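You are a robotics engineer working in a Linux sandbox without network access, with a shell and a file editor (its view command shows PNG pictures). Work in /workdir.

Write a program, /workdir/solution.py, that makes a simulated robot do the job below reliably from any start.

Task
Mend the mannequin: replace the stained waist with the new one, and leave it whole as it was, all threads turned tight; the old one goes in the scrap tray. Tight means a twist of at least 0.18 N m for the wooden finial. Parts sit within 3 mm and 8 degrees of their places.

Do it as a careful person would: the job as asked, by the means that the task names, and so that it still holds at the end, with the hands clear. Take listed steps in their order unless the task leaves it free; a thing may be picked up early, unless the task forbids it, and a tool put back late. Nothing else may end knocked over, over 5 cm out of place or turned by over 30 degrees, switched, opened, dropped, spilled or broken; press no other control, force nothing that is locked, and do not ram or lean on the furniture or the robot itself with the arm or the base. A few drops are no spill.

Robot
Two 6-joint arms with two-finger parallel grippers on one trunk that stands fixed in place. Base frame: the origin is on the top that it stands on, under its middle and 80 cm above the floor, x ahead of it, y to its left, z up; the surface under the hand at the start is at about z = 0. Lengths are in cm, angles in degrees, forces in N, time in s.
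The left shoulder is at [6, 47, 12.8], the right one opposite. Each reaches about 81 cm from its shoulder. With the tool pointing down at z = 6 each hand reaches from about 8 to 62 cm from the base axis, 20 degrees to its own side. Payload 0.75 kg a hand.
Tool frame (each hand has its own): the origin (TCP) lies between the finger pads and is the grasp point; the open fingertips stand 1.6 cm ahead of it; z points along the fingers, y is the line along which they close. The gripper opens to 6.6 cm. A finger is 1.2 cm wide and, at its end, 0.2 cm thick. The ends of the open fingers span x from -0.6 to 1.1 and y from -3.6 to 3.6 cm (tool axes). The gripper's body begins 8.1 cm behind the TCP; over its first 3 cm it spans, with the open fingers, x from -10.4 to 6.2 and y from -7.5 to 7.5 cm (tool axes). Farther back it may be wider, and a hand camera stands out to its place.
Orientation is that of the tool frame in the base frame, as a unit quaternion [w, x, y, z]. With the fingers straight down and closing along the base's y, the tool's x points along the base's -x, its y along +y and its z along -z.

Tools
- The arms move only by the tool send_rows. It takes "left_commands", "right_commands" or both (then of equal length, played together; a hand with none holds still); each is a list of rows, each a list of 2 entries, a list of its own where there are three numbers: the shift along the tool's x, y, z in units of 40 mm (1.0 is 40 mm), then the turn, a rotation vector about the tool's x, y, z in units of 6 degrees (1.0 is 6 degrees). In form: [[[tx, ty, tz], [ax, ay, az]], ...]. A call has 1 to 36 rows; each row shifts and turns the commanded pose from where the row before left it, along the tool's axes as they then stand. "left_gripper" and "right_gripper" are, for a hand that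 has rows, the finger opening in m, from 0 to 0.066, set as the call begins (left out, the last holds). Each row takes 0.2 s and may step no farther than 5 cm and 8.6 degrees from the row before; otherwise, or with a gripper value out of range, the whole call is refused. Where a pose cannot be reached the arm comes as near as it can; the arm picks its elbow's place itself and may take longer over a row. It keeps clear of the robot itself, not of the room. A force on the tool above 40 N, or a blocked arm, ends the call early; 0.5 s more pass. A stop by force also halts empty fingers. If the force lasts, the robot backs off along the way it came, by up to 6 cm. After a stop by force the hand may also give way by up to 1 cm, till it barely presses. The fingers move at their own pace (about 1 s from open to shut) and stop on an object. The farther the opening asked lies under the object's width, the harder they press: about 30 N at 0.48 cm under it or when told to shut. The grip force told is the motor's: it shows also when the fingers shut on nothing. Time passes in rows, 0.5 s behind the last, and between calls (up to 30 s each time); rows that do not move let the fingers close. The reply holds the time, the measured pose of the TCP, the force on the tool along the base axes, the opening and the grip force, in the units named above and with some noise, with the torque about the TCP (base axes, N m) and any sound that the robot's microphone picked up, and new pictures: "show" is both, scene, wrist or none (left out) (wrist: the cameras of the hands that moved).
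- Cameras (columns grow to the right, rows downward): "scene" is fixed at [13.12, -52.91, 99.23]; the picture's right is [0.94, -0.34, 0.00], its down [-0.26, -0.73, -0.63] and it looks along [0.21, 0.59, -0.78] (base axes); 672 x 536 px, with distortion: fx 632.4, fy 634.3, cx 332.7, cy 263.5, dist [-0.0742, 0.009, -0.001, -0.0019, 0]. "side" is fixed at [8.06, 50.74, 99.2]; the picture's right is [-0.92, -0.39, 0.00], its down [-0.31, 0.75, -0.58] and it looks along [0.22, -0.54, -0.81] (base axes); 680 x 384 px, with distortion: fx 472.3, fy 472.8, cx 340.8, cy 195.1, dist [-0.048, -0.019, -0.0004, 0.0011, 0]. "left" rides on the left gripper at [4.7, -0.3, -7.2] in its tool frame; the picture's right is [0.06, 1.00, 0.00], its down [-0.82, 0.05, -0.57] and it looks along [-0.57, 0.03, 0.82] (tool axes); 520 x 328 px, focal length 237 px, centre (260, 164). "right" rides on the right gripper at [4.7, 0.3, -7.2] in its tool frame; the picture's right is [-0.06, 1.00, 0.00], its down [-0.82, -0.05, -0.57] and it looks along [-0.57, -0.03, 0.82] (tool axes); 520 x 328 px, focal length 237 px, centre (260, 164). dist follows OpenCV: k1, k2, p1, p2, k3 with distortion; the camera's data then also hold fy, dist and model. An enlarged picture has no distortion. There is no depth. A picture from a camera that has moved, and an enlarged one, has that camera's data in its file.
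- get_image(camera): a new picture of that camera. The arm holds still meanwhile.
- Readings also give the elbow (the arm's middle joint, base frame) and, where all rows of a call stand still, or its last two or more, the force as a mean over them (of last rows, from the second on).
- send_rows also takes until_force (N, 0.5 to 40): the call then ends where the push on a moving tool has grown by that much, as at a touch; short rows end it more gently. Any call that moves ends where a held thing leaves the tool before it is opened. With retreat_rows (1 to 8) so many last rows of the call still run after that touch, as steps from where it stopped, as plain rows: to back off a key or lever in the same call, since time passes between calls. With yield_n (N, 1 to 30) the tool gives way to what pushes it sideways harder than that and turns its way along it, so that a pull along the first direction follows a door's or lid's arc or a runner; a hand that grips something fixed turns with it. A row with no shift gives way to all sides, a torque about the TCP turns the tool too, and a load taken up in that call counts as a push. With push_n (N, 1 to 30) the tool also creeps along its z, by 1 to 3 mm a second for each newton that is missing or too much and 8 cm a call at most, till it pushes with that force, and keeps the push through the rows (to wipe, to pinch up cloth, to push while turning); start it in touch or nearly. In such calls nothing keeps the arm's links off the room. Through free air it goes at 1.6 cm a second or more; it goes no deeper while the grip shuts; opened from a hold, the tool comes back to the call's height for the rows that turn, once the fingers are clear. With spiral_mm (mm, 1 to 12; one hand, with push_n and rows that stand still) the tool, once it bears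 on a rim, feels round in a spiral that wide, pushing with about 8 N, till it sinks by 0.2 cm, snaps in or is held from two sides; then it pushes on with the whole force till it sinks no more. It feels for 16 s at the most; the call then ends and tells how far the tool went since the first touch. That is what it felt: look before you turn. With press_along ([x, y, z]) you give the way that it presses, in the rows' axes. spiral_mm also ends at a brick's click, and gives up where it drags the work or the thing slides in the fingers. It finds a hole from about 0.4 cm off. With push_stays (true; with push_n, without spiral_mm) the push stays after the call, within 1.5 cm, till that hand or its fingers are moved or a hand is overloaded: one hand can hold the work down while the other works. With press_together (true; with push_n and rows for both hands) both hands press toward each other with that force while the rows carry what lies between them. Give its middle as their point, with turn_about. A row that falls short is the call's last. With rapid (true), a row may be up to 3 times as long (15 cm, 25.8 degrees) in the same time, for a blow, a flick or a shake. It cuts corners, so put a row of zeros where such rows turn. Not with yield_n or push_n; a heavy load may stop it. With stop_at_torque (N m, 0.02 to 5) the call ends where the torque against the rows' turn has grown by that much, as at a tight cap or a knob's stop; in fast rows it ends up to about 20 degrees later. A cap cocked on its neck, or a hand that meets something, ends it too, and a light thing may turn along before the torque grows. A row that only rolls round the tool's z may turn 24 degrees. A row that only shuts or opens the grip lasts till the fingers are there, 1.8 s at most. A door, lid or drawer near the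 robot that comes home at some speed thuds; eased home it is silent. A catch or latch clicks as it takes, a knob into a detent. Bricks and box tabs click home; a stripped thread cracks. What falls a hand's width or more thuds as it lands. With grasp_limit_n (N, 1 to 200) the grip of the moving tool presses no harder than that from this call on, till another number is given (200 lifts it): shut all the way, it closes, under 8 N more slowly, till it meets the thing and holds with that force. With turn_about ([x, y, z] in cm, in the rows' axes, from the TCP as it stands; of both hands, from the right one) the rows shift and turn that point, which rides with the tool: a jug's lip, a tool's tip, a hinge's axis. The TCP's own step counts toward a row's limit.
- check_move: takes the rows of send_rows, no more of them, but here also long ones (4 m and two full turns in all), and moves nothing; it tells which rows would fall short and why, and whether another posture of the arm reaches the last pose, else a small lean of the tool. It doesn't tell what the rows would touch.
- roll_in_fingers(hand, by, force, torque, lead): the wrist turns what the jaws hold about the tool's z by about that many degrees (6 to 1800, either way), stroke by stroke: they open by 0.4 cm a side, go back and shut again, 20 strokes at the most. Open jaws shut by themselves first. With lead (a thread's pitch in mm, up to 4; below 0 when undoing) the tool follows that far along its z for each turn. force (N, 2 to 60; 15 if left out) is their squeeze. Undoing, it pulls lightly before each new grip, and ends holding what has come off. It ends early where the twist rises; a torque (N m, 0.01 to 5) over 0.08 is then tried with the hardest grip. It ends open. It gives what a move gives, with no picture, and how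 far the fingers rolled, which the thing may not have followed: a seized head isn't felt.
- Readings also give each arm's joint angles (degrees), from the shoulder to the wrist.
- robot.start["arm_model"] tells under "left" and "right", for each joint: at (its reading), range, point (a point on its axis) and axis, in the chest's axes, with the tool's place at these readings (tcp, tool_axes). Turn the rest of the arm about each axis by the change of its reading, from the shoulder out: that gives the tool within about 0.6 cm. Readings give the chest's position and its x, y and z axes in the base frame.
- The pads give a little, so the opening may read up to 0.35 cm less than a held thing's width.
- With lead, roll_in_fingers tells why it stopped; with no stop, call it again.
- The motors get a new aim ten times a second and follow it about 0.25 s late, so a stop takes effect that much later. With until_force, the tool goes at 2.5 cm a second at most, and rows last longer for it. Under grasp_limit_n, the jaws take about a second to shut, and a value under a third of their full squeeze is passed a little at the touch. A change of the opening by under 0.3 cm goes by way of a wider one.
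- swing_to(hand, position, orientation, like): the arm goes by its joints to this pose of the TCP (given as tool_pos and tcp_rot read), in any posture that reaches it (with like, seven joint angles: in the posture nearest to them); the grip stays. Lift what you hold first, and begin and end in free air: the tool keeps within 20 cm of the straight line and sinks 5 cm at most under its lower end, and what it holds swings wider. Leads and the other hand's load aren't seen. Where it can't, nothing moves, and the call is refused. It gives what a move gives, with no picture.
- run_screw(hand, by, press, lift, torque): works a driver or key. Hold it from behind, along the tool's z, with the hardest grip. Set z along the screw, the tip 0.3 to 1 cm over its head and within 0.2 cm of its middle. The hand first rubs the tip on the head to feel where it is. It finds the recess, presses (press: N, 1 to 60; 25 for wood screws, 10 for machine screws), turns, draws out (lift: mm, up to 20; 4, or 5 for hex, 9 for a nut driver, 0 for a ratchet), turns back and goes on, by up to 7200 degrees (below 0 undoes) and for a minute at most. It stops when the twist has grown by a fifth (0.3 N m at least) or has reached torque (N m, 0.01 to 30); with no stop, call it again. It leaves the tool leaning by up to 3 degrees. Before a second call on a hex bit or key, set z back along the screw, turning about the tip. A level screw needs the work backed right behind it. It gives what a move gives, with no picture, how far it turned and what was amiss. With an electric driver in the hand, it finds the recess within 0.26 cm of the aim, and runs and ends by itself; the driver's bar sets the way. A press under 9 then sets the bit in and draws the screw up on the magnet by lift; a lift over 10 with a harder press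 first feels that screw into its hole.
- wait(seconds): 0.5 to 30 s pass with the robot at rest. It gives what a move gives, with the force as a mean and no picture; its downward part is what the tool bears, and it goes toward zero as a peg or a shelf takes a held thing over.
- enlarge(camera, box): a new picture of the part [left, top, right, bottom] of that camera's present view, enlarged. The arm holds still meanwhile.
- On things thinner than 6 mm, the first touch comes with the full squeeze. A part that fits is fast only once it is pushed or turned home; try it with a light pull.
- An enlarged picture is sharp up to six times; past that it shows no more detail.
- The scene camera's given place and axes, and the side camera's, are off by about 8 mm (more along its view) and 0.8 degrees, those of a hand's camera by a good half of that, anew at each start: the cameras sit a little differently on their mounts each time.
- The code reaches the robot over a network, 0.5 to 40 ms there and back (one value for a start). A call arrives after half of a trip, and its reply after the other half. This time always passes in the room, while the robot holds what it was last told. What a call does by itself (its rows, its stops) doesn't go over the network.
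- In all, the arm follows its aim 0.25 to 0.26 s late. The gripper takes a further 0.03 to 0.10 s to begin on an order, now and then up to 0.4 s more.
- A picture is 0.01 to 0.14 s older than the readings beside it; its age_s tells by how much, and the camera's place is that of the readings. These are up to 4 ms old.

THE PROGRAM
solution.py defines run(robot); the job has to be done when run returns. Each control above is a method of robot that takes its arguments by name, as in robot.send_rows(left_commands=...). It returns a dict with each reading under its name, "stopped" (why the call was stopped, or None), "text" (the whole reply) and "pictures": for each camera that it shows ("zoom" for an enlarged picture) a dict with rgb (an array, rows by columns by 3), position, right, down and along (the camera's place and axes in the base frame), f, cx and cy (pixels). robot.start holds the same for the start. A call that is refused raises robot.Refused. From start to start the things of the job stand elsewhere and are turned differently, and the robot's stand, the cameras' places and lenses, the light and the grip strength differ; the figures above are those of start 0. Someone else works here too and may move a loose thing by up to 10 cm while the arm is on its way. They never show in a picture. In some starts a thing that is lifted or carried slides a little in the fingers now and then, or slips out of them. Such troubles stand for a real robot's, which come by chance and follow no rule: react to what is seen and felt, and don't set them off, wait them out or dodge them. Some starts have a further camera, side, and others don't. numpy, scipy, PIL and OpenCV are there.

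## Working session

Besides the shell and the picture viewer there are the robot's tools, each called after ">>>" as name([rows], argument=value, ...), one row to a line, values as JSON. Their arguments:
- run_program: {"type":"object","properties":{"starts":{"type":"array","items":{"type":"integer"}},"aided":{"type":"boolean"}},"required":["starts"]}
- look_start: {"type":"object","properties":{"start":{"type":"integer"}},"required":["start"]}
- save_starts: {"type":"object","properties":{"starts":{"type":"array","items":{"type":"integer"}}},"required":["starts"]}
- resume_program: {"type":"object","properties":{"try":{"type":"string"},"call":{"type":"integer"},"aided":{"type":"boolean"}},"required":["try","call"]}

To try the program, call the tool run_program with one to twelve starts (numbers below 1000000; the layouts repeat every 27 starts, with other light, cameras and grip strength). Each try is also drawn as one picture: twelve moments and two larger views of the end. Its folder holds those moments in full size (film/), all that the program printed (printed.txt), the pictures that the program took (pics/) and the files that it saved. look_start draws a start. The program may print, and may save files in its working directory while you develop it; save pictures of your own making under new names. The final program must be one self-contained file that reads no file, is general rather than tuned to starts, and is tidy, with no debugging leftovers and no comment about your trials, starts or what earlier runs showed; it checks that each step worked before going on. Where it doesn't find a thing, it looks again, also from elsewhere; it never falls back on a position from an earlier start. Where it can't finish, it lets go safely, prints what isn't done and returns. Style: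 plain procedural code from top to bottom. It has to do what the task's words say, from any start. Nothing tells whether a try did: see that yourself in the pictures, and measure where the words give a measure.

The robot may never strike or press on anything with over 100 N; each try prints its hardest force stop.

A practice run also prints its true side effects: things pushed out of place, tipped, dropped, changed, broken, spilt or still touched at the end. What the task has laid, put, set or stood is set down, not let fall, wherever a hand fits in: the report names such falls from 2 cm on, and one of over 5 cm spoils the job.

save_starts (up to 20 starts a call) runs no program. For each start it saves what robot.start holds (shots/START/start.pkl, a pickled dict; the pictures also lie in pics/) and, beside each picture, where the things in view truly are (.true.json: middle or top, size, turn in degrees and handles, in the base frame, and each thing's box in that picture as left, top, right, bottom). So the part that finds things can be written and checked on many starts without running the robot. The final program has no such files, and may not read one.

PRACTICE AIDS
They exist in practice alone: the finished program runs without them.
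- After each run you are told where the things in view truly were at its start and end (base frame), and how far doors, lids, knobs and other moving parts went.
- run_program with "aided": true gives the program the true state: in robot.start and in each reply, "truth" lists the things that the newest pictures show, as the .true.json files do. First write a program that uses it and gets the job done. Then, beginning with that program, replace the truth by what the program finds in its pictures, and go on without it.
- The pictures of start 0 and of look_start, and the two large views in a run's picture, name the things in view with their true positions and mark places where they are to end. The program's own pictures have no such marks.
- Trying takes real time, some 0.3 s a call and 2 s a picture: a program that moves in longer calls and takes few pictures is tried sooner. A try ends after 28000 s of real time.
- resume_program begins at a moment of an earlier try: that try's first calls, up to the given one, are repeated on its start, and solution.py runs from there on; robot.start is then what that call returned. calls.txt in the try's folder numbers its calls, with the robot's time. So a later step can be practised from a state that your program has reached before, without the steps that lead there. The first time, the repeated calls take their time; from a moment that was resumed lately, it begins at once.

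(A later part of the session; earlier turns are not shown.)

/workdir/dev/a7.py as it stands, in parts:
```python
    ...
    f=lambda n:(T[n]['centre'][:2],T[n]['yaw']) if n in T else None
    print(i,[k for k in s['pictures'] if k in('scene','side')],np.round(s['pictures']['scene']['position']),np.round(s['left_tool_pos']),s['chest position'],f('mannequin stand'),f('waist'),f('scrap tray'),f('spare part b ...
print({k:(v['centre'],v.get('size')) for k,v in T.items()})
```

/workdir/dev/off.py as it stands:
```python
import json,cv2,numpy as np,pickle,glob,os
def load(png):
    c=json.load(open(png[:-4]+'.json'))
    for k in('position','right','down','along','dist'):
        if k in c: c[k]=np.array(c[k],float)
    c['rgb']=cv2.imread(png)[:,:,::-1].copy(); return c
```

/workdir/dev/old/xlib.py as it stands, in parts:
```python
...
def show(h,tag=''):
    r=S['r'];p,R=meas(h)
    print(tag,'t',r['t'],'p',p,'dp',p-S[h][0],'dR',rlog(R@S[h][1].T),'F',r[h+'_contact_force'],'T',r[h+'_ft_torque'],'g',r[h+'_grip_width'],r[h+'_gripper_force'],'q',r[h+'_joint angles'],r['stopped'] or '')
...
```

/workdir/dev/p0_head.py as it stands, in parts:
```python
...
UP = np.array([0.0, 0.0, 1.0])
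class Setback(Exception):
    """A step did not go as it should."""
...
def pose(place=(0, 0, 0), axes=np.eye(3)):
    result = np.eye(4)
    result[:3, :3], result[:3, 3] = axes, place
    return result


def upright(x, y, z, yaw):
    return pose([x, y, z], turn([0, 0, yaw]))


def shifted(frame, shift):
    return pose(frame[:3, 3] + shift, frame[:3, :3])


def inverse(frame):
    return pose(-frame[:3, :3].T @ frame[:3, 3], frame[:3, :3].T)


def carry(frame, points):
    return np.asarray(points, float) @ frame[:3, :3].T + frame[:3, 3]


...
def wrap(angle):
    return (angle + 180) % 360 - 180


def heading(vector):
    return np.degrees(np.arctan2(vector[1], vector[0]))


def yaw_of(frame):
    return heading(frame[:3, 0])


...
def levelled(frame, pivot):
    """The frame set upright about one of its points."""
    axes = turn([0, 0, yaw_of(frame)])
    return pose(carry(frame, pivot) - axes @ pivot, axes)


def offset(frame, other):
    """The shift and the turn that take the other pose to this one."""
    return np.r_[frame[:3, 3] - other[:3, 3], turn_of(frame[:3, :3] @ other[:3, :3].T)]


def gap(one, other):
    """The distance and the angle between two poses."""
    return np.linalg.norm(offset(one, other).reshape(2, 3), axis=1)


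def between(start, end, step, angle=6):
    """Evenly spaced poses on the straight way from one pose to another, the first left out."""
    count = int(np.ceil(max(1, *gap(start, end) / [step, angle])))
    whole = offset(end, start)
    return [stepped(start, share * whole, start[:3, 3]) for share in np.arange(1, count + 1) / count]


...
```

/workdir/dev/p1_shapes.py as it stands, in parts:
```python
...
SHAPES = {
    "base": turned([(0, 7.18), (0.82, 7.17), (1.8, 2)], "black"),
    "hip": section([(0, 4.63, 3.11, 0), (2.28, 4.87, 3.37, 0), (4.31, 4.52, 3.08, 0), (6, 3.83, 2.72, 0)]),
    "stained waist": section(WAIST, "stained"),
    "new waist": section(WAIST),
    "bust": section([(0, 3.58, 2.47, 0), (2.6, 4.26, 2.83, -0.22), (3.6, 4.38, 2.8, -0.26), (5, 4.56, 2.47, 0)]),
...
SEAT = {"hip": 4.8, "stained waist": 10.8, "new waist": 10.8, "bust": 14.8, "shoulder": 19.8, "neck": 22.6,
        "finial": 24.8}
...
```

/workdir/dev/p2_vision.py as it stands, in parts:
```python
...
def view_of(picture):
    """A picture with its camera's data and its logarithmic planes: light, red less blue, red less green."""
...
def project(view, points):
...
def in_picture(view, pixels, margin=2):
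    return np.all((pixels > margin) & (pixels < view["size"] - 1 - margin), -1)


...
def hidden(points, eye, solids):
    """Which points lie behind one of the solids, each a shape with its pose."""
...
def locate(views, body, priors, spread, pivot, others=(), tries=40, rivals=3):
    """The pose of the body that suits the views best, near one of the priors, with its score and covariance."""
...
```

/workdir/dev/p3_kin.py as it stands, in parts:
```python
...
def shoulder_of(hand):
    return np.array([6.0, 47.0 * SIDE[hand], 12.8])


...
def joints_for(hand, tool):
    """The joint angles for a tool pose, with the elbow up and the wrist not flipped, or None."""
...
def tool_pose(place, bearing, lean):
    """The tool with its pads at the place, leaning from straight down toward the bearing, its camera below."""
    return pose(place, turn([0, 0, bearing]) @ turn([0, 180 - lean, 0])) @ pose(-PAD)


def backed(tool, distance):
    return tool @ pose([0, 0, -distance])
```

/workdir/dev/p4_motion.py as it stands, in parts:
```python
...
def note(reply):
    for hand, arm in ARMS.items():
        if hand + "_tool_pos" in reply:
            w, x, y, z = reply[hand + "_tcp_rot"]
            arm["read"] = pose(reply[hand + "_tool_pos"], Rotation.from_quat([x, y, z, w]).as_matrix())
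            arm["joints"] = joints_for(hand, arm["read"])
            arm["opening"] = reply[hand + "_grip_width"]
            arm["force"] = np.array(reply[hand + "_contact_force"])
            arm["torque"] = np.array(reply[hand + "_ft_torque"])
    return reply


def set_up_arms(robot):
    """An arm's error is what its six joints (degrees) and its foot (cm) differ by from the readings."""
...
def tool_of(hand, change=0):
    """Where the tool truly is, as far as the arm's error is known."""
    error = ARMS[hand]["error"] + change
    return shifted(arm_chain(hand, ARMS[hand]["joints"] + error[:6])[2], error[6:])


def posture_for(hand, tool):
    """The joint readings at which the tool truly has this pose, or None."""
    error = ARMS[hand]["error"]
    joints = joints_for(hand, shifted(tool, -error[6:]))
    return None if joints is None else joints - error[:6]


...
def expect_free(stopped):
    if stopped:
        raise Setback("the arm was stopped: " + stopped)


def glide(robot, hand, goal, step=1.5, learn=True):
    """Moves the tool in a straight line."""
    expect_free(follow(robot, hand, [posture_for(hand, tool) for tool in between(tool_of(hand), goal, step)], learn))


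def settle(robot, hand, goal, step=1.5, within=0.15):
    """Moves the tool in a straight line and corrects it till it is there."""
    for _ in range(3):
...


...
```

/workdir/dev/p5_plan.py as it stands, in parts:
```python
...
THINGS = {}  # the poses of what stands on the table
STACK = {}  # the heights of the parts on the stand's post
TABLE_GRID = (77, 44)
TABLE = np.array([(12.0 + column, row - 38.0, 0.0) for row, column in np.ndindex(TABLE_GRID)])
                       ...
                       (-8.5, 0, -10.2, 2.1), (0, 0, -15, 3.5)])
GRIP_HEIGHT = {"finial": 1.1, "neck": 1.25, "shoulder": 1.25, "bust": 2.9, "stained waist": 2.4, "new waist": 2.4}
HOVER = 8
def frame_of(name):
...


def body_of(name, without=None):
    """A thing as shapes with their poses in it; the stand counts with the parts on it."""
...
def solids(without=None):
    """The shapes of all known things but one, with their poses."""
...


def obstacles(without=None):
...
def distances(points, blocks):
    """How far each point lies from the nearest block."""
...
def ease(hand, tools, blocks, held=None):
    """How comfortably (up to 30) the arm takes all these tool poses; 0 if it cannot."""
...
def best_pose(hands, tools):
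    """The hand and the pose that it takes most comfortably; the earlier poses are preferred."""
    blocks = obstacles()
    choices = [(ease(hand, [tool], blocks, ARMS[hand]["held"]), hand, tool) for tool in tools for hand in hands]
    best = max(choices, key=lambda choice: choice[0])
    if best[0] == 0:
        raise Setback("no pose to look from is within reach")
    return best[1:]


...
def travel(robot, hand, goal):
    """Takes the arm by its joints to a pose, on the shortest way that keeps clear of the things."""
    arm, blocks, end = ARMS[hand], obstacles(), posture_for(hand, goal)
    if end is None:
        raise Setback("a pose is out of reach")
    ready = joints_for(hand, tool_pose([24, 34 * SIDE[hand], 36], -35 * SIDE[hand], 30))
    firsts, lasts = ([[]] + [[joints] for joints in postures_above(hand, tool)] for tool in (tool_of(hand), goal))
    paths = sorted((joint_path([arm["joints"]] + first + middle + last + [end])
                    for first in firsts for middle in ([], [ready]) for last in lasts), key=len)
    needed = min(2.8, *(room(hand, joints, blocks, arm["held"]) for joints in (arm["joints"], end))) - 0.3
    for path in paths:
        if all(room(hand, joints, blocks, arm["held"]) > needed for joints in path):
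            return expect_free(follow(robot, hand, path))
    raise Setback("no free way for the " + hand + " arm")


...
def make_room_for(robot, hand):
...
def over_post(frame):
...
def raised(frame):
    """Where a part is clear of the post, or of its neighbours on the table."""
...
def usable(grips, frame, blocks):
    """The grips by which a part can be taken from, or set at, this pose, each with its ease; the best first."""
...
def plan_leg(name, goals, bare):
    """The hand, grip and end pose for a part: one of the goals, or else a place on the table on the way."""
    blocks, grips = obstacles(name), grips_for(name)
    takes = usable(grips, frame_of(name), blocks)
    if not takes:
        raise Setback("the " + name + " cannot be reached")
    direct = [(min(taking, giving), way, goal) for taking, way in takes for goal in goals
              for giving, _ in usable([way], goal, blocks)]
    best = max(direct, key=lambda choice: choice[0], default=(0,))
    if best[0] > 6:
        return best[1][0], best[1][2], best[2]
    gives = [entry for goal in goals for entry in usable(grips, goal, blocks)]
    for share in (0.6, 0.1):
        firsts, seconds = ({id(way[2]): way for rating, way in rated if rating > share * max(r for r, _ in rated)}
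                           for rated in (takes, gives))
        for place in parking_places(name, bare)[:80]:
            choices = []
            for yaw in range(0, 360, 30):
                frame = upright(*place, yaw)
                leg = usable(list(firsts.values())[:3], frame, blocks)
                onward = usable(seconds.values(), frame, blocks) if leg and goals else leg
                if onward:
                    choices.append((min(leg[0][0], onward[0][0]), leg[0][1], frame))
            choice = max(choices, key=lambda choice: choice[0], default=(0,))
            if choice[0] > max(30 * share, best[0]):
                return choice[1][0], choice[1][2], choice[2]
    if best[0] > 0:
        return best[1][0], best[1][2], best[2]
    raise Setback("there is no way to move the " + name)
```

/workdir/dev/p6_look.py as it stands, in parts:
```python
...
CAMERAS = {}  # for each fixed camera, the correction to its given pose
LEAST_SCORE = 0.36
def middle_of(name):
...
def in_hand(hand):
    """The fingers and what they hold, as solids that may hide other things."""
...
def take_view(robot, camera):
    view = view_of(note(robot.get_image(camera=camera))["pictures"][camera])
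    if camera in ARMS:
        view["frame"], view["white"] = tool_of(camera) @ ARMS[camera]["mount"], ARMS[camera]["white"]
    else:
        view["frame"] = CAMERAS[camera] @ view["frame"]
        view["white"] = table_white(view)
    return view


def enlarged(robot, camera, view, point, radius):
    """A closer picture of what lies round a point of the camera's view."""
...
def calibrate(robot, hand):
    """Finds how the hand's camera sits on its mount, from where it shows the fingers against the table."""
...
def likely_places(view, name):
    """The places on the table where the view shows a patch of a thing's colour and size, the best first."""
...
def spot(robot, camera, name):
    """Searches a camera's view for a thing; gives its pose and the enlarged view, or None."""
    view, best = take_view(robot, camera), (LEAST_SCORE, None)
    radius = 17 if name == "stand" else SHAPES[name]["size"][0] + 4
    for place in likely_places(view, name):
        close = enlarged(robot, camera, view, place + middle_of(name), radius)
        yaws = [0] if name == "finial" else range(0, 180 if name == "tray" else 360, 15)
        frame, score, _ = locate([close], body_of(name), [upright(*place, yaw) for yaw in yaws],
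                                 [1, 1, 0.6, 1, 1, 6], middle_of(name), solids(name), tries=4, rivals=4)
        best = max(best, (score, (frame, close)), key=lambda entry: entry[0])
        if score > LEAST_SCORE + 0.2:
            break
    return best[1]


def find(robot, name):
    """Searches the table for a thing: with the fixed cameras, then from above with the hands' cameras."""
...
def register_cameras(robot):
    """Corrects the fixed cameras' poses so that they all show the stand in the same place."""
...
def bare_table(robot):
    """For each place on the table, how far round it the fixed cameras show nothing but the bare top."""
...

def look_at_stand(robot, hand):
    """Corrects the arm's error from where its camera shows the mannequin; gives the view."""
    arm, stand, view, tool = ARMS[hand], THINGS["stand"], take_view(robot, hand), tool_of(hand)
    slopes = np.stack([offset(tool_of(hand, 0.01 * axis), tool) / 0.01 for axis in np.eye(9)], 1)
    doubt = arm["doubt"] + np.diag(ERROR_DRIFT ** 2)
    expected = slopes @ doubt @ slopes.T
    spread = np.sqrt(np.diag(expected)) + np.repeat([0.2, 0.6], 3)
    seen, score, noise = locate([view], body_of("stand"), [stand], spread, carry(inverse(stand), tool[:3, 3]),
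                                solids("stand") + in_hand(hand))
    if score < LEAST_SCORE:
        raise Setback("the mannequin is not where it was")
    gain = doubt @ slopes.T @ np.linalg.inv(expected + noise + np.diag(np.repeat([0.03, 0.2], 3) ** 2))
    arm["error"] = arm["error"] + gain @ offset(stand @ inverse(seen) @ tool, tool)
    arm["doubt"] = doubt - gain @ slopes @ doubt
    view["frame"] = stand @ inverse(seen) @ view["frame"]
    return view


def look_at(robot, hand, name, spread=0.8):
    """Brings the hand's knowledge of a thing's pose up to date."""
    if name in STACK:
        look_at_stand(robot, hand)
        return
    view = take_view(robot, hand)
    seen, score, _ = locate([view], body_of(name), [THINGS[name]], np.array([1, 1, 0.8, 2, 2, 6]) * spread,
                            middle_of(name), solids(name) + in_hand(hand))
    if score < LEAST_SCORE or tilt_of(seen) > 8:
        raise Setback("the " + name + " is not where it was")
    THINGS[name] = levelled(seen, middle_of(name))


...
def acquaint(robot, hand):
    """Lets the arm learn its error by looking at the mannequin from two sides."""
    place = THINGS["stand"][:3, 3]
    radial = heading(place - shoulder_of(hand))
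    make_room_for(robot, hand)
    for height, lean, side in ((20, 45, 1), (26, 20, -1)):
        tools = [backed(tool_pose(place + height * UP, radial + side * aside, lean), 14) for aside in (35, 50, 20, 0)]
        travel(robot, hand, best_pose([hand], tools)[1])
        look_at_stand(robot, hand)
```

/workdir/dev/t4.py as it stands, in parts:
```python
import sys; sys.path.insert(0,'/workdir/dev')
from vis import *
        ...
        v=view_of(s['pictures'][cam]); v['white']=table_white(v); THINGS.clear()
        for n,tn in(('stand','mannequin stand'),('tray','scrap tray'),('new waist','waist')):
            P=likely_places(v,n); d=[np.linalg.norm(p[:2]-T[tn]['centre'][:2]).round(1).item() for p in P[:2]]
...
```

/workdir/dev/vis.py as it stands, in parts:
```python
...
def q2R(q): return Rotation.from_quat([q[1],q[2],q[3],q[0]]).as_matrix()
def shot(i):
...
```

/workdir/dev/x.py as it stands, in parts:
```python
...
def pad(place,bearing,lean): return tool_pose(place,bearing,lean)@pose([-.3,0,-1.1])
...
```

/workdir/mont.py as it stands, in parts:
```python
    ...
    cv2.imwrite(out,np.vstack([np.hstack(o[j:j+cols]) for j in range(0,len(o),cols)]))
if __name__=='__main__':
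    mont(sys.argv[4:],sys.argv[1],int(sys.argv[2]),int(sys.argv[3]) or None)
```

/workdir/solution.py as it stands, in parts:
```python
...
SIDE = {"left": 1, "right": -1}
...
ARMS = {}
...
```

```bash
cd /workdir; python3 - <<'E'
s=open('/workdir/dev/p6_look.py').read()
s=s.replace('''    radius = 17 if name == "stand" else SHAPES[name]["size"][0] + 4
    for place in likely_places(view, name):
        close = enlarged(robot, camera, view, place + middle_of(name), radius)
''','''    radius, play = {"stand": (18, 1.2), "tray": (14, 2)}.get(name, (8.5, 1))
    for place in likely_places(view, name):
        close = enlarged(robot, camera, view, place + middle_of(name), radius)
''').replace("[1, 1, 0.6, 1, 1, 6], middle_of(name), solids(name), tries=4, rivals=4)","[play, play, 0.6, 1, 1, 6], middle_of(name), solids(name), tries=4, rivals=4)")
s=s.replace('''def look_at_stand(robot, hand):
    """Corrects the arm's error from where its camera shows the mannequin; gives the view."""''','''def look_at_stand(robot, hand, without=None):
    """Corrects the arm's error from where its camera shows the mannequin, but for one part; gives the view."""''')
s=s.replace('''    seen, score, noise = locate([view], body_of("stand"), [stand], spread, carry(inverse(stand), tool[:3, 3]),
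                                solids("stand") + in_hand(hand))''','''    others = solids("stand") + in_hand(hand) + ([(SHAPES[without], frame_of(without))] if without else [])
    seen, score, noise = locate([view], body_of("stand", without), [stand], spread,
                                carry(inverse(stand), tool[:3, 3]), others)''')
s=s.replace('''def look_at(robot, hand, name''','''def measure_height(robot, hand, name):
    """Measures how high a part sits on the post; gives its height above its seat."""
    view = look_at_stand(robot, hand, name)
    seen, score, _ = locate([view], body_of(name), [frame_of(name)], [0.06, 0.06, 0.4, 0.7, 0.7, 2], middle_of(name),
                            solids(name) + in_hand(hand))
    if score < LEAST_SCORE:
        raise Setback("the " + name + " is not on the post")
    STACK[name] = seen[2, 3] - THINGS["stand"][2, 3]
    return STACK[name] - SEAT[name]


def look_at(robot, hand, name''')
open('/workdir/dev/p6_look.py','w').write(s)
s=open('/workdir/dev/p5_plan.py').read()
s=s.replace("            return choice[1][0], choice[1][2], choice[2]\n","            return choice[1:]\n").replace("return best[1][0], best[1][2], best[2]","return best[1:]")
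s=s.replace('"""The hand, grip and end pose for a part','"""The grip and the end pose for a part')
open('/workdir/dev/p5_plan.py','w').write(s)
E
cat > dev/p7_job.py <<'E'

# ---------------------------------------------------------------- taking and setting parts

GRIP_FORCE = 14


def approach(robot, hand, name, grip):
    """Brings the open fingers round a part, looking at it on the way."""
    make_room_for(robot, hand)
    travel(robot, hand, backed(frame_of(name) @ grip, HOVER))
    look_at(robot, hand, name)
    if not usable([(hand, 45, grip)], frame_of(name), obstacles(name)):
        raise Setback("the " + name + " has to be taken from another side")
    for distance in (HOVER - 1, 3.5):
        glide(robot, hand, backed(frame_of(name) @ grip, distance))
    look_at(robot, hand, name, 0.3)
    settle(robot, hand, frame_of(name) @ grip, 1)


def grasp(robot, hand, name, force):
    rings = SHAPES[name]["rings"]
    set_grip(robot, hand, 0, force)
    if not -0.7 < ARMS[hand]["opening"] - 2 * np.interp(GRIP_HEIGHT[name], rings[:, 0], rings[:, 2]) < 0.6:
        raise Setback("the fingers did not close on the " + name)


def holding(hand, frame):
    """The tool's pose that puts the held part at this pose."""
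    return frame @ inverse(ARMS[hand]["held"][1])


def part_pose(hand):
    return tool_of(hand) @ ARMS[hand]["held"][1]


def pick(robot, hand, name, grip):
    approach(robot, hand, name, grip)
    frame = frame_of(name)
    grasp(robot, hand, name, GRIP_FORCE)
    place = inverse(tool_of(hand)) @ frame
    place[1, 3] -= carry(place @ grip, PAD)[1]
    ARMS[hand]["held"] = name, place
    THINGS.pop(name, None)
    STACK.pop(name, None)
    for higher in [shifted(frame, UP)] + between(shifted(frame, UP), raised(frame), 4):
        glide(robot, hand, holding(hand, higher), 0.8)
    look_in_hand(robot, hand)


def lower(robot, hand, goal, heights):
    """Lowers the held part through these heights above the goal till it bears on something; gives its height."""
    for height in heights:
        glide(robot, hand, holding(hand, shifted(goal, height * UP)), 0.8)
        if part_pose(hand)[2, 3] - goal[2, 3] > height + 0.35 and height != heights[0]:
            break
    return part_pose(hand)[2, 3] - goal[2, 3]


def release(robot, hand):
    """Lets go of the held part where it stands and draws the hand back."""
    name, frame = ARMS[hand]["held"][0], part_pose(hand)
    if over_post(frame):
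        STACK[name] = frame[2, 3] - THINGS["stand"][2, 3]
    else:
        THINGS[name] = levelled(frame, middle_of(name))
    ARMS[hand]["held"] = None
    tool = tool_of(hand)
    set_grip(robot, hand, FULLY_OPEN)
    for distance in (2.5, HOVER):
        glide(robot, hand, backed(tool, distance))


def put_down(robot, hand, goal):
    name = ARMS[hand]["held"][0]
    travel(robot, hand, holding(hand, raised(goal)))
    look_in_hand(robot, hand)
    lower(robot, hand, goal, [5, 2.5, 1, 0.4, -0.2, -0.8, -1.4])
    release(robot, hand)
    look_at(robot, hand, name)


def tray_places():
    return [THINGS["tray"] @ upright(0, 0, 0.4, yaw) for yaw in range(0, 360, 30)]


# ---------------------------------------------------------------- the finial's thread

THREAD_LENGTH, THREAD_PITCH = 0.6, 0.1
TURNING_OPEN = 4.6


def finial_grip(bearing):
    return tool_pose(frame_of("finial")[:3, 3] + GRIP_HEIGHT["finial"] * UP, bearing, 20)


def turning_range():
    """The hand that can swing round the finial best, with the least and the greatest bearing of its strokes."""
    choices, blocks = [], obstacles("finial")
    for hand in SIDE:
        radial = heading(THINGS["stand"][:3, 3] - shoulder_of(hand))
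        for half in range(20, 66, 5):
            tools = [finial_grip(radial + share * half) for share in (-1, -0.5, 0, 0.5, 1)]
            rating = ease(hand, tools + [backed(tools[2], HOVER)], blocks)
            choices.append((min(rating, 8) * half + rating, hand, radial - half, radial + half))
    return max(choices)[1:]


def sweep(robot, hand, start, end, **options):
    """Swings the hand round the finial's axis."""
    bearings = np.linspace(start, end, int(np.ceil(abs(end - start) / 7)) + 1)[1:]
    return follow(robot, hand, [posture_for(hand, finial_grip(bearing)) for bearing in bearings], **options)


def take_hold(robot, hand, bearing, force):
    """Swings the open fingers round the finial to this bearing and shuts them."""
    now = bearing + wrap(heading(tool_of(hand)[:3, 2]) - bearing)
    if abs(now - bearing) > 5:
        expect_free(sweep(robot, hand, now, bearing))
    if gap(tool_of(hand), finial_grip(bearing))[0] > 0.15:
        glide(robot, hand, finial_grip(bearing))
    grasp(robot, hand, "finial", force)


def comes_off(robot, hand, bearing):
    """Tries with a light pull whether the finial has left its thread."""
    take_hold(robot, hand, bearing, 4)
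    start, height = tool_of(hand), STACK["finial"]
    glide(robot, hand, shifted(start, 0.5 * UP), 0.3)
    STACK["finial"] += 0.3
    free = measure_height(robot, hand, "finial") > height - SEAT["finial"] + 0.2
    glide(robot, hand, start, 0.3)
    STACK["finial"] = height
    set_grip(robot, hand, TURNING_OPEN)
    return free


def unscrew(robot):
    hand, low, high = turning_range()
    middle = (low + high) / 2
    approach(robot, hand, "finial", inverse(frame_of("finial")) @ finial_grip(middle))
    rise, force = 0, 200
    for _ in range(14):
        for _ in range(4):
            take_hold(robot, hand, low, force)
            expect_free(sweep(robot, hand, low, high, learn=False))
            set_grip(robot, hand, TURNING_OPEN)
            force = 10
        before, rise = rise, measure_height(robot, hand, "finial")
        if rise > THREAD_LENGTH - 0.08 and comes_off(robot, hand, middle):
            set_grip(robot, hand, FULLY_OPEN)
            glide(robot, hand, backed(tool_of(hand), HOVER))
            return
        if rise < min(before + 0.03, THREAD_LENGTH / 2):
            force = 200
    raise Setback("the finial does not come off")


# ---------------------------------------------------------------- the job

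def survey(robot):
    THINGS.clear()
    STACK.clear()
    STACK.update({name: height for name, height in SEAT.items() if name != "new waist"})
    CAMERAS.clear()
    CAMERAS.update({camera: np.eye(4) for camera in ("scene", "side") if camera in robot.start["pictures"]})
    set_up_arms(robot)
    for hand in SIDE:
        set_grip(robot, hand, FULLY_OPEN)
        calibrate(robot, hand)
    find(robot, "stand")
    THINGS["stand"][2, 3] = 0
    register_cameras(robot)
    for hand in SIDE:
        acquaint(robot, hand)
    find(robot, "tray")
    find(robot, "new waist")

E
cat > dev/mock.py <<'E'
# kinematic dry run of the planner over the layouts
import sys; sys.path.insert(0,'/workdir/dev')
from vis import *
import time
exec(compile(open('/workdir/dev/p7_job.py').read(),'p7','exec'))
N=[0]
def follow(robot,hand,path,learn=True,**kw):
    if any(j is None for j in path): return 'out of reach'
    if min(map(leeway,path))<-6: print('   LIMIT',hand,min(path,key=leeway))
    ARMS[hand]['joints']=path[-1]; N[0]+=len(path)+6
def set_grip(*a,**k): pass
def grasp(*a): pass
def look_at(*a): pass
def look_in_hand(*a): pass
def look_at_stand(*a): pass
def lower(robot,hand,goal,heights): glide(robot,hand,holding(hand,goal))
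def one(i,seed=0):
    s,T=shot(i); g=np.random.default_rng(i+100*seed); THINGS.clear(); STACK.clear(); STACK.update({n:z for n,z in SEAT.items() if n!='new waist'})
    for h in SIDE: ARMS[h]={'joints':joints_for(h,pose(s[h+'_tool_pos'],q2R(s[h+'_tcp_rot']))),'error':np.r_[g.normal(size=6)*[1,1,1,2,1.5,2],0,0,0],'held':None}
    for h in SIDE: travel(None,h,tool_pose([24,38*SIDE[h],33],-25*SIDE[h],0))
    make_room_for(None,None)
    for n,tn in(('stand','mannequin stand'),('tray','scrap tray'),('new waist','waist')):
        c=T[tn]['centre']; THINGS[n]=upright(c[0],c[1],c[2]-2 if n=='new waist' else 0,T[tn]['yaw'])
    b=T.get('spare part board',{'centre':[36,-15]})['centre']
    def bare_map():
        bare=~((abs(TABLE[:,0]-b[0])<6.5)&(abs(TABLE[:,1]-b[1])<7.5))&(distances(TABLE+.5*UP,obstacles())>1)&(TABLE[:,1]>-33)
        v=view_of(s['pictures']['scene'])
        if seed: bare&=~hidden(TABLE,v['frame'][:3,3],solids())&in_picture(v,project(v,TABLE))
        return cv2.distanceTransform(np.pad(bare.reshape(TABLE_GRID),1).astype(np.uint8),cv2.DIST_L2,5)[1:-1,1:-1].ravel()
    def shove(name):
        for _ in range(100):
            a=g.uniform(0,6.3); F=shifted(THINGS[name],g.uniform(4,10)*np.array([np.cos(a),np.sin(a),0]))@upright(0,0,0,g.uniform(-30,30))
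            if distances(F[None,:3,3]+UP*.5,obstacles(name))[0]>SHAPES[name]['size'][0]+.5 and 14<F[0,3]<52: THINGS[name]=F; return
    for h in SIDE: acquaint(None,h)
    h,lo,hi=turning_range(); o=['turn %s %d'%(h[0],hi-lo)]
    def move(name,goals):
        for leg in range(3):
            t=time.time(); (hand,lean,grip),goal=plan_leg(name,goals,bare_map()); e0=usable([(hand,lean,grip)],frame_of(name),obstacles(name))[0][0]; e1=usable([(hand,lean,grip)],goal,obstacles(name))[0][0]
            o.append('%s:%s%d(%d,%d)'%(name[:3],hand[0],lean,e0,e1)+('' if over_post(goal) else '@%d,%d'%tuple(goal[:2,3]))+('[%.0fs]'%(time.time()-t) if time.time()-t>3 else ''))
            pick(None,hand,name,grip); put_down(None,hand,goal)
            if not goals or any(goal is x for x in goals): return
    try:
        for n in('finial','neck','shoulder','bust'): move(n,[])
        move('stained waist',tray_places())
        for n in('new waist','bust','shoulder','neck','finial'):
            if seed and g.random()<(.7 if n=='new waist' else .2): shove(n); o.append('*')
            move(n,[THINGS['stand']@upright(0,0,SEAT[n],y) for y in (range(0,360,45) if n=='finial' else [0])])
        make_room_for(None,None)
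    except Setback as e: o.append('FAILED '+str(e))
    print(i,N[0],*o,flush=True); N[0]=0
if __name__=='__main__':
    for i in range(int(sys.argv[1]),int(sys.argv[2])): one(i,int(sys.argv[3]) if len(sys.argv)>3 else 0)
E
export OMP_NUM_THREADS=1; time (python3 dev/mock.py 0 14 > /tmp/m1 2>&1 & python3 dev/mock.py 14 27 >/tmp/m2 2>&1; wait); cat /tmp/m1 /tmp/m2
```

```text
Traceback (most recent call last):
  File "/workdir/dev/mock.py", line 52, in <module>
    for i in range(int(sys.argv[1]),int(sys.argv[2])): one(i,int(sys.argv[3]) if len(sys.argv)>3 else 0)
                                                       ~~~^^^^^^^^^^^^^^^^^^^^^^^^^^^^^^^^^^^^^^^^^^^^^^
  File "/workdir/dev/mock.py", line 20, in one
    for h in SIDE: travel(None,h,tool_pose([24,38*SIDE[h],33],-25*SIDE[h],0))
                   ~~~~~~^^^^^^^^^^^^^^^^^^^^^^^^^^^^^^^^^^^^^^^^^^^^^^^^^^^^
  File "p5_plan", line 126, in travel
  File "p4_motion", line 75, in follow
KeyError: 'sag'
Traceback (most recent call last):
  File "/workdir/dev/mock.py", line 52, in <module>
    for i in range(int(sys.argv[1]),int(sys.argv[2])): one(i,int(sys.argv[3]) if len(sys.argv)>3 else 0)
                                                       ~~~^^^^^^^^^^^^^^^^^^^^^^^^^^^^^^^^^^^^^^^^^^^^^^
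  File "/workdir/dev/mock.py", line 20, in one
    for h in SIDE: travel(None,h,tool_pose([24,38*SIDE[h],33],-25*SIDE[h],0))
                   ~~~~~~^^^^^^^^^^^^^^^^^^^^^^^^^^^^^^^^^^^^^^^^^^^^^^^^^^^^
  File "p5_plan", line 126, in travel
  File "p4_motion", line 75, in follow
KeyError: 'sag'
real	0m0.515s
user	0m0.669s
sys	0m0.090s
```

```bash
cd /workdir; sed -i "s#^from vis import \*#__file__='/workdir/dev/vis.py'; exec(open(__file__).read())#" dev/mock.py
export OMP_NUM_THREADS=1; time (python3 dev/mock.py 0 14 > /tmp/m1 2>&1 & python3 dev/mock.py 14 27 >/tmp/m2 2>&1; wait); cat /tmp/m1 /tmp/m2
```

```text
Traceback (most recent call last):
  File "/workdir/dev/mock.py", line 52, in <module>
    for i in range(int(sys.argv[1]),int(sys.argv[2])): one(i,int(sys.argv[3]) if len(sys.argv)>3 else 0)
                                                       ~~~^^^^^^^^^^^^^^^^^^^^^^^^^^^^^^^^^^^^^^^^^^^^^^
  File "/workdir/dev/mock.py", line 34, in one
    for h in SIDE: acquaint(None,h)
                   ~~~~~~~~^^^^^^^^
  File "p6_look", line 226, in acquaint
  File "p5_plan", line 90, in best_pose
Setback: no pose to look from is within reach
Traceback (most recent call last):
  File "/workdir/dev/mock.py", line 52, in <module>
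    for i in range(int(sys.argv[1]),int(sys.argv[2])): one(i,int(sys.argv[3]) if len(sys.argv)>3 else 0)
                                                       ~~~^^^^^^^^^^^^^^^^^^^^^^^^^^^^^^^^^^^^^^^^^^^^^^
  File "/workdir/dev/mock.py", line 34, in one
    for h in SIDE: acquaint(None,h)
                   ~~~~~~~~^^^^^^^^
  File "p6_look", line 226, in acquaint
  File "p5_plan", line 90, in best_pose
Setback: no pose to look from is within reach
real	0m0.316s
user	0m0.565s
sys	0m0.048s
```

```bash
cd /workdir; python3 - <<'E'
s=open('/workdir/dev/p6_look.py').read()
s=s.replace('''    for height, lean, side in ((20, 45, 1), (26, 20, -1)):
        tools = [backed(tool_pose(place + height * UP, radial + side * aside, lean), 14) for aside in (35, 50, 20, 0)]
''','''    for height, side in ((19, 1), (25, -1)):
        tools = [backed(tool_pose(place + height * UP, radial + side * aside, lean), 13)
                 for lean in (45, 32, 58) for aside in (35, 50, 20)]
''')
open('/workdir/dev/p6_look.py','w').write(s)
E
export OMP_NUM_THREADS=1; time (python3 dev/mock.py 0 14 > /tmp/m1 2>&1 & python3 dev/mock.py 14 27 >/tmp/m2 2>&1; wait); cat /tmp/m1 /tmp/m2
```

```text
0 1763 turn r 130 fin:r20(23,26)@20,-16 nec:l45(23,29)@16,2 sho:l45(17,29)@18,16 bus:l45(29,30)@48,2 sta:l58(25,22)@36,18 new:r45(30,30)@24,-26 new:r58(21,25) bus:l45(30,29) sho:l45(29,17) nec:l45(29,23) fin:r20(26,23)
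1 1850 turn r 130 fin:r20(23,26)@16,-22 nec:l45(23,29)@20,12 sho:l32(16,28)@18,32 bus:l45(29,30)@48,2 sta:r58(25,8)@36,18 new:r12(25,25)@48,-14 new:r58(25,25) bus:l45(30,29) sho:l45(20,17) nec:l45(29,23) fin:r20(26,23)
2 1662 turn r 130 fin:r20(23,26)@20,-16 nec:l45(23,29)@48,2 sho:l45(17,29)@18,10 bus:l45(29,29)@18,30 sta:l58(25,24)@36,18 new:r58(16,25) bus:l45(29,29) sho:l45(29,17) nec:r45(27,23) fin:r20(26,23)
3 1797 turn r 130 fin:r20(23,26)@16,-24 nec:l45(23,29)@18,10 sho:r45(17,29)@48,-14 bus:l45(29,29)@18,32 sta:r58(25,9)@34,17 new:r58(13,25) bus:l45(29,29) sho:r45(29,17) nec:l45(29,23) fin:r20(26,23)
4 1896 turn l 130 fin:l20(23,23)@22,-10 nec:l45(23,29)@20,24 sho:r45(17,29)@48,-4 bus:r45(29,30)@20,-24 sta:l58(14,20)@36,28 new:l12(25,25)@36,-2 new:r58(25,24) bus:r45(30,29) sho:r45(29,17) nec:l45(29,23) fin:l20(23,23)
5 1991 turn l 120 fin:l20(13,26)@18,-8 nec:l45(23,29)@16,8 sho:r45(17,29)@22,-22 bus:l45(29,30)@18,22 sta:l58(25,15)@36,23 new:r12(25,25)@50,-24 new:r58(25,25) bus:l45(30,29) sho:r45(29,17) nec:l45(29,23) fin:l20(20,13)
6 1646 turn r 130 fin:r20(23,26)@20,8 nec:r45(23,29)@48,-10 sho:l45(17,22)@18,32 bus:l45(29,30)@48,2 sta:l58(25,24)@36,18 new:r58(20,25) bus:l45(30,29) sho:l45(22,17) nec:r45(29,23) fin:r20(26,23)
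7 1911 turn l 120 fin:l20(13,26)@18,10 nec:r45(23,29)@48,-6 sho:l45(17,29)@18,24 bus:r45(29,30)@18,-26 sta:l58(25,24)@36,23 new:r58(19,25) bus:r45(30,29) sho:l45(29,17) nec:r45(29,23) fin:l20(17,13)
8 1827 turn r 130 fin:r20(23,26)@20,10 nec:r45(23,29)@44,-12 sho:l45(17,24)@18,32 bus:l45(29,30)@48,0 sta:l58(23,24)@36,18 new:r32(28,28)@48,-26 new:r58(25,25) bus:l45(30,29) sho:l45(24,17) nec:r45(29,23) fin:r20(26,23)
9 1636 turn r 130 fin:r20(23,20)@14,10 nec:r45(23,29)@22,-22 sho:r45(17,29)@48,-26 bus:r45(29,30)@48,0 sta:l58(20,24)@34,17 new:r58(25,18) bus:r45(30,29) sho:r45(29,17) nec:r45(29,23) fin:r20(20,23)
10 1912 turn l 130 fin:l20(23,26)@48,4 nec:r45(23,29)@16,-2 sho:r45(17,29)@18,-18 bus:l45(29,30)@18,20 sta:l58(25,19)@36,28 new:r32(28,28)@48,-22 new:r58(23,25) bus:l45(30,29) sho:r45(29,17) nec:r45(29,23) fin:l20(26,23)
11 1980 turn l 130 fin:l20(23,26)@18,-12 nec:r45(23,29)@34,-8 sho:r45(17,29)@22,-26 bus:l32(26,28)@18,24 sta:r58(25,23)@44,-8 sta:l32(24,28)@36,23 new:r58(14,25) bus:l32(28,26) sho:r45(29,17) nec:r45(29,23) fin:l20(26,23)
12 1751 turn l 130 fin:l20(15,26)@46,4 nec:l45(23,29)@18,14 sho:l45(17,29)@18,28 bus:r45(29,30)@48,-8 sta:l58(25,24)@36,23 new:r58(17,25) bus:r45(30,29) sho:l45(29,17) nec:l45(29,23) fin:l20(26,15)
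13 1800 turn l 130 fin:l20(19,26)@34,-2 nec:l45(23,29)@16,26 sho:r45(17,29)@22,-12 bus:l45(29,30)@44,8 sta:l58(25,19)@36,28 new:r58(10,8) bus:l45(30,29) sho:r45(29,17) nec:l45(29,23) fin:l20(26,23)
14 875 turn r 130 fin:r20(23,26)@16,-10 nec:r45(23,29)@48,-10 sho:r45(17,29)@18,-26 bus:l45(29,30)@18,8 sta:l58(25,24)@35,17 FAILED the new waist cannot be reached
15 1582 turn r 130 fin:l20(15,26)@20,14 nec:r45(23,29)@22,-20 sho:l32(16,28)@18,32 bus:l45(29,30)@48,0 sta:l58(21,24)@36,18 new:r58(25,13) bus:l45(30,29) sho:l45(21,17) nec:r45(29,23) fin:r20(18,23) FAILED no free way for the right arm
16 1770 turn r 130 fin:r20(23,26)@44,-12 nec:l45(23,29)@20,10 sho:l45(17,29)@48,0 bus:l45(29,30)@18,24 sta:l58(25,24)@36,18 new:r58(25,25) bus:l45(30,29) sho:r45(29,17) nec:l45(29,23) fin:r20(24,23)
17 1670 turn r 130 fin:r20(23,26)@20,-16 nec:l45(23,29)@16,2 sho:l45(17,29)@18,18 bus:r45(29,30)@48,-12 sta:l58(25,24)@36,17 new:r58(28,25) bus:r45(30,29) sho:l45(29,17) nec:l45(29,23) fin:r20(26,23)
18 1983 turn l 130 fin:l20(23,20)@14,-10 nec:r45(23,29)@32,-8 sho:r45(17,29)@22,-24 bus:r45(29,30)@38,4 sta:r58(25,25)@22,-10 sta:l32(19,21)@36,23 new:r12(25,25)@48,-16 new:r58(25,25) bus:r45(30,29) sho:r45(29,17) nec:r45(29,23) fin:l20(20,23)
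19 1812 turn r 130 fin:r20(23,26)@14,-22 nec:l45(23,29)@18,10 sho:l45(17,27)@18,32 bus:l45(29,30)@38,0 sta:l58(25,24)@36,18 new:l45(20,20)@50,32 new:l58(25,25) bus:l45(30,29) sho:l45(27,17) nec:l45(29,23) fin:r20(26,23)
20 1798 turn r 130 fin:r20(22,26)@20,8 nec:r45(23,29)@48,-10 sho:l45(17,25)@18,32 bus:l45(29,30)@48,2 sta:l58(25,24)@36,18 new:r12(25,25)@18,-24 new:r58(18,25) bus:l45(30,29) sho:l45(25,17) nec:r45(29,23) fin:r20(26,23)
21 1879 turn r 130 fin:r20(23,26)@44,-16 nec:r45(23,29)@16,-10 sho:l45(17,29)@18,10 bus:l45(29,30)@18,30 sta:l58(25,24)@36,18 new:r12(25,25)@50,-26 new:r58(25,25) bus:l45(30,29) sho:l45(29,17) nec:r45(29,23) fin:r20(26,23)
22 1780 turn r 130 fin:r20(23,26)@16,-18 nec:l45(23,29)@16,12 sho:l45(17,28)@18,32 bus:r45(29,30)@48,-16 sta:l58(19,24)@36,18 new:r58(20,21) bus:r45(30,29) sho:l45(28,17) nec:l45(29,23) fin:r20(26,23)
23 1822 turn l 120 fin:l20(13,26)@18,10 nec:r45(23,29)@48,-6 sho:l45(17,29)@18,24 bus:l45(29,30)@48,6 sta:l58(25,24)@36,23 new:r58(25,25) bus:l45(30,29) sho:l45(29,17) nec:r45(29,23) fin:l20(15,13)
24 1691 turn r 130 fin:r20(22,26)@20,8 nec:r45(23,29)@48,-10 sho:l45(17,24)@18,32 bus:l45(29,30)@48,2 sta:l58(25,24)@36,18 new:r58(24,25) bus:l45(30,29) sho:l45(24,17) nec:r45(29,23) fin:r20(26,23)
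25 1828 turn l 130 fin:l20(23,26)@14,22 nec:r45(23,29)@16,-8 sho:r45(17,29)@22,-22 bus:l45(29,30)@40,10 sta:l58(25,17)@36,28 new:r58(21,14) bus:l45(30,29) sho:r45(29,17) nec:r45(29,23) fin:l20(26,23)
26 1780 turn l 130 fin:l20(23,26)@20,20 nec:r45(23,29)@16,-12 sho:r45(17,29)@24,-26 bus:r45(29,30)@48,-6 sta:l58(24,21)@36,28 new:l58(10,24) bus:r45(30,29) sho:r45(29,17) nec:r45(29,23) fin:l20(26,23)
real	0m16.751s
user	0m30.916s
sys	0m0.932s
```

```bash
cd /workdir; cat > build.sh <<'E'
#!/bin/sh
cd /workdir/dev; cat p0_head.py p1_shapes.py p2_vision.py p3_kin.py p4_motion.py p5_plan.py p6_look.py p7_job.py "$@" > ../solution.py
E
cat > dev/x.py <<'E'


import pickle,time,sys,traceback
np.set_printoptions(precision=2, suppress=True, linewidth=200)
TRUTH={'t':0}; LOG=[]; CALLS=[0]; OUT=open('log.txt','w'); PICS=[0]
def say(*a): print('[%d t%.0f]'%(CALLS[0],TRUTH['t']),*a,file=OUT,flush=True)
NAMES={'mannequin stand':'stand','hip section':'hip','stained waist':'stained waist','waist':'new waist','bust section':'bust','shoulder section':'shoulder','neck section':'neck','wooden finial':'finial','scrap tray':'tray','spare part board':'board'}
def absorb(r):
    if 't' in r: TRUTH['t']=r['t']
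    t=r.get('truth')
    if isinstance(t,dict): t=t['things']
    for e in t or []:
        if 'centre' in e and e['name'] in NAMES: TRUTH[NAMES[e['name']]]=dict(e,when=CALLS[0])
    if r.get('stopped') or 'out of reach' in r.get('text',''): say('   STOPPED',r.get('stopped'),[l for l in r['text'].split('\n') if 'sound' in l or 'reach' in l or 'hear' in l])
    else:
        for l in r.get('text','').split('\n'):
            if any(w in l for w in('sound','thud','click','crack','heard')): say('   >>',l)
    return r
class Spy:
    def __init__(s,r): s.r=r; s.start=r.start; s.Refused=r.Refused; absorb(r.start)
    def __getattr__(s,n):
        def f(**k): CALLS[0]+=1; return absorb(getattr(s.r,n)(**k))
        return f
def tell(*names): return ' | '.join('%s%s %s y%s t%s'%(n,'' if TRUTH[n]['when']>=CALLS[0]-1 else '(old)',TRUTH[n]['centre'],TRUTH[n]['yaw'],TRUTH[n]['tilt']) for n in names if n in TRUTH)
def keep(view,tag,**kw): LOG.append(dict(tag=tag,call=CALLS[0],view={k:(v if k!='rgb' else (v-20).astype(np.uint8)) for k,v in view.items() if k!='planes'},**kw))
def save(): pickle.dump({'log':LOG,'arms':ARMS,'things':THINGS,'stack':STACK,'cameras':CAMERAS},open('log.pkl','wb'))
_locate=locate
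def locate(views,body,priors,spread,pivot,others=(),**k):
    t=time.process_time(); r=_locate(views,body,priors,spread,pivot,others,**k); f=sys._getframe(1); tag=f.f_code.co_name; L=f.f_locals
    pr=min(priors,key=lambda p:gap(p,r[0])[1]); pv=np.array(pivot,float); name=L.get('name','stand'); who=L.get('hand',L.get('camera'))
    say('   #%d'%len(LOG),tag,who,name,'%.2f'%r[1],carry(r[0],pv)-carry(pr,pv),offset(r[0],pr)[3:].round(1),'%.1fs'%(time.process_time()-t),tell(name) if tag!='look_at_stand' else tell('stand'))
    keep(views[0],tag,body=body,prior=pr,priors=priors,seen=r[0],score=r[1],others=others,spread=spread,pivot=pv,name=name,who=who,truth=dict(TRUTH),joints=ARMS[who]['joints'] if who in ARMS else None)
    return r
_glide=glide
def glide(robot,hand,goal,*a,**k):
    try: _glide(robot,hand,goal,*a,**k)
    finally:
        A=ARMS[hand]; say('      glide',sys._getframe(1).f_code.co_name,'z%.1f'%goal[2,3],offset(tool_of(hand),goal)[:3],'%.1f'%gap(tool_of(hand),goal)[1],'F',A['force'],'g',A['opening'])
def _traced(name,show=lambda a,r:r):
    f=globals()[name]
    def g(*a,**k):
        r=f(*a,**k); say(name,*[x for x in a if isinstance(x,str)],'->',show(a,r)); return r
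    globals()[name]=g
_traced('find',lambda a,r:(THINGS[a[1]][:3,3],round(yaw_of(THINGS[a[1]])),tell(a[1])))
_traced('plan_leg',lambda a,r:(r[0][:2],r[1][:3,3],round(yaw_of(r[1]))))
_traced('grasp',lambda a,r:ARMS[a[1]]['opening'])
_traced('acquaint',lambda a,r:ARMS[a[1]]['error'])
_traced('faced_by_tape',lambda a,r:None if r is None else round(yaw_of(r)))
for _n in('measure_height','comes_off','turning_range','lower'): _traced(_n)
E
cat > dev/e8.py <<'E'
def post_pictures(robot):
    make_room_for(robot,None); M=THINGS['stand']
    for cam in CAMERAS:
        v=take_view(robot,cam)
        for z,r in((16,13),(22,5)): keep(enlarged(robot,cam,v,carry(M,[0,0,z]),r),'post',prior=M,body=body_of('stand'))
    h='right' if M[1,3]<0 else 'left'; rad=heading(M[:3,3]-shoulder_of(h))
    for z,b,lean,back in((18,35,50,12),(18,-35,50,12),(23,60,45,4),(23,-45,45,4)):
        try:
            travel(robot,h,backed(tool_pose(M[:3,3]+z*UP,rad+b,lean),back)); v=take_view(robot,h); keep(v,'post',prior=M,body=body_of('stand'))
            keep(enlarged(robot,h,v,carry(M,[0,0,23]),4),'postzoom',prior=M,body=body_of('stand'))
        except Setback as e: say('skip',e)
def run(robot):
    robot=Spy(robot)
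    try:
        survey(robot); unscrew(robot)
        for name in('finial','neck','shoulder','bust','stained waist'):
            goals=tray_places() if name=='stained waist' else []
            for leg in range(2):
                (hand,lean,grip),goal=plan_leg(name,goals,bare_table(robot))
                pick(robot,hand,name,grip); put_down(robot,hand,goal)
                if not goals or any(goal is g for g in goals): break
        post_pictures(robot)
    except Exception: say(traceback.format_exc()); print(traceback.format_exc()[-300:])
    save()
E
./build.sh x.py e8.py; python3 -c "import ast;ast.parse(open('solution.py').read())"; wc solution.py
```

```text
 1387  8166 66064 solution.py
```

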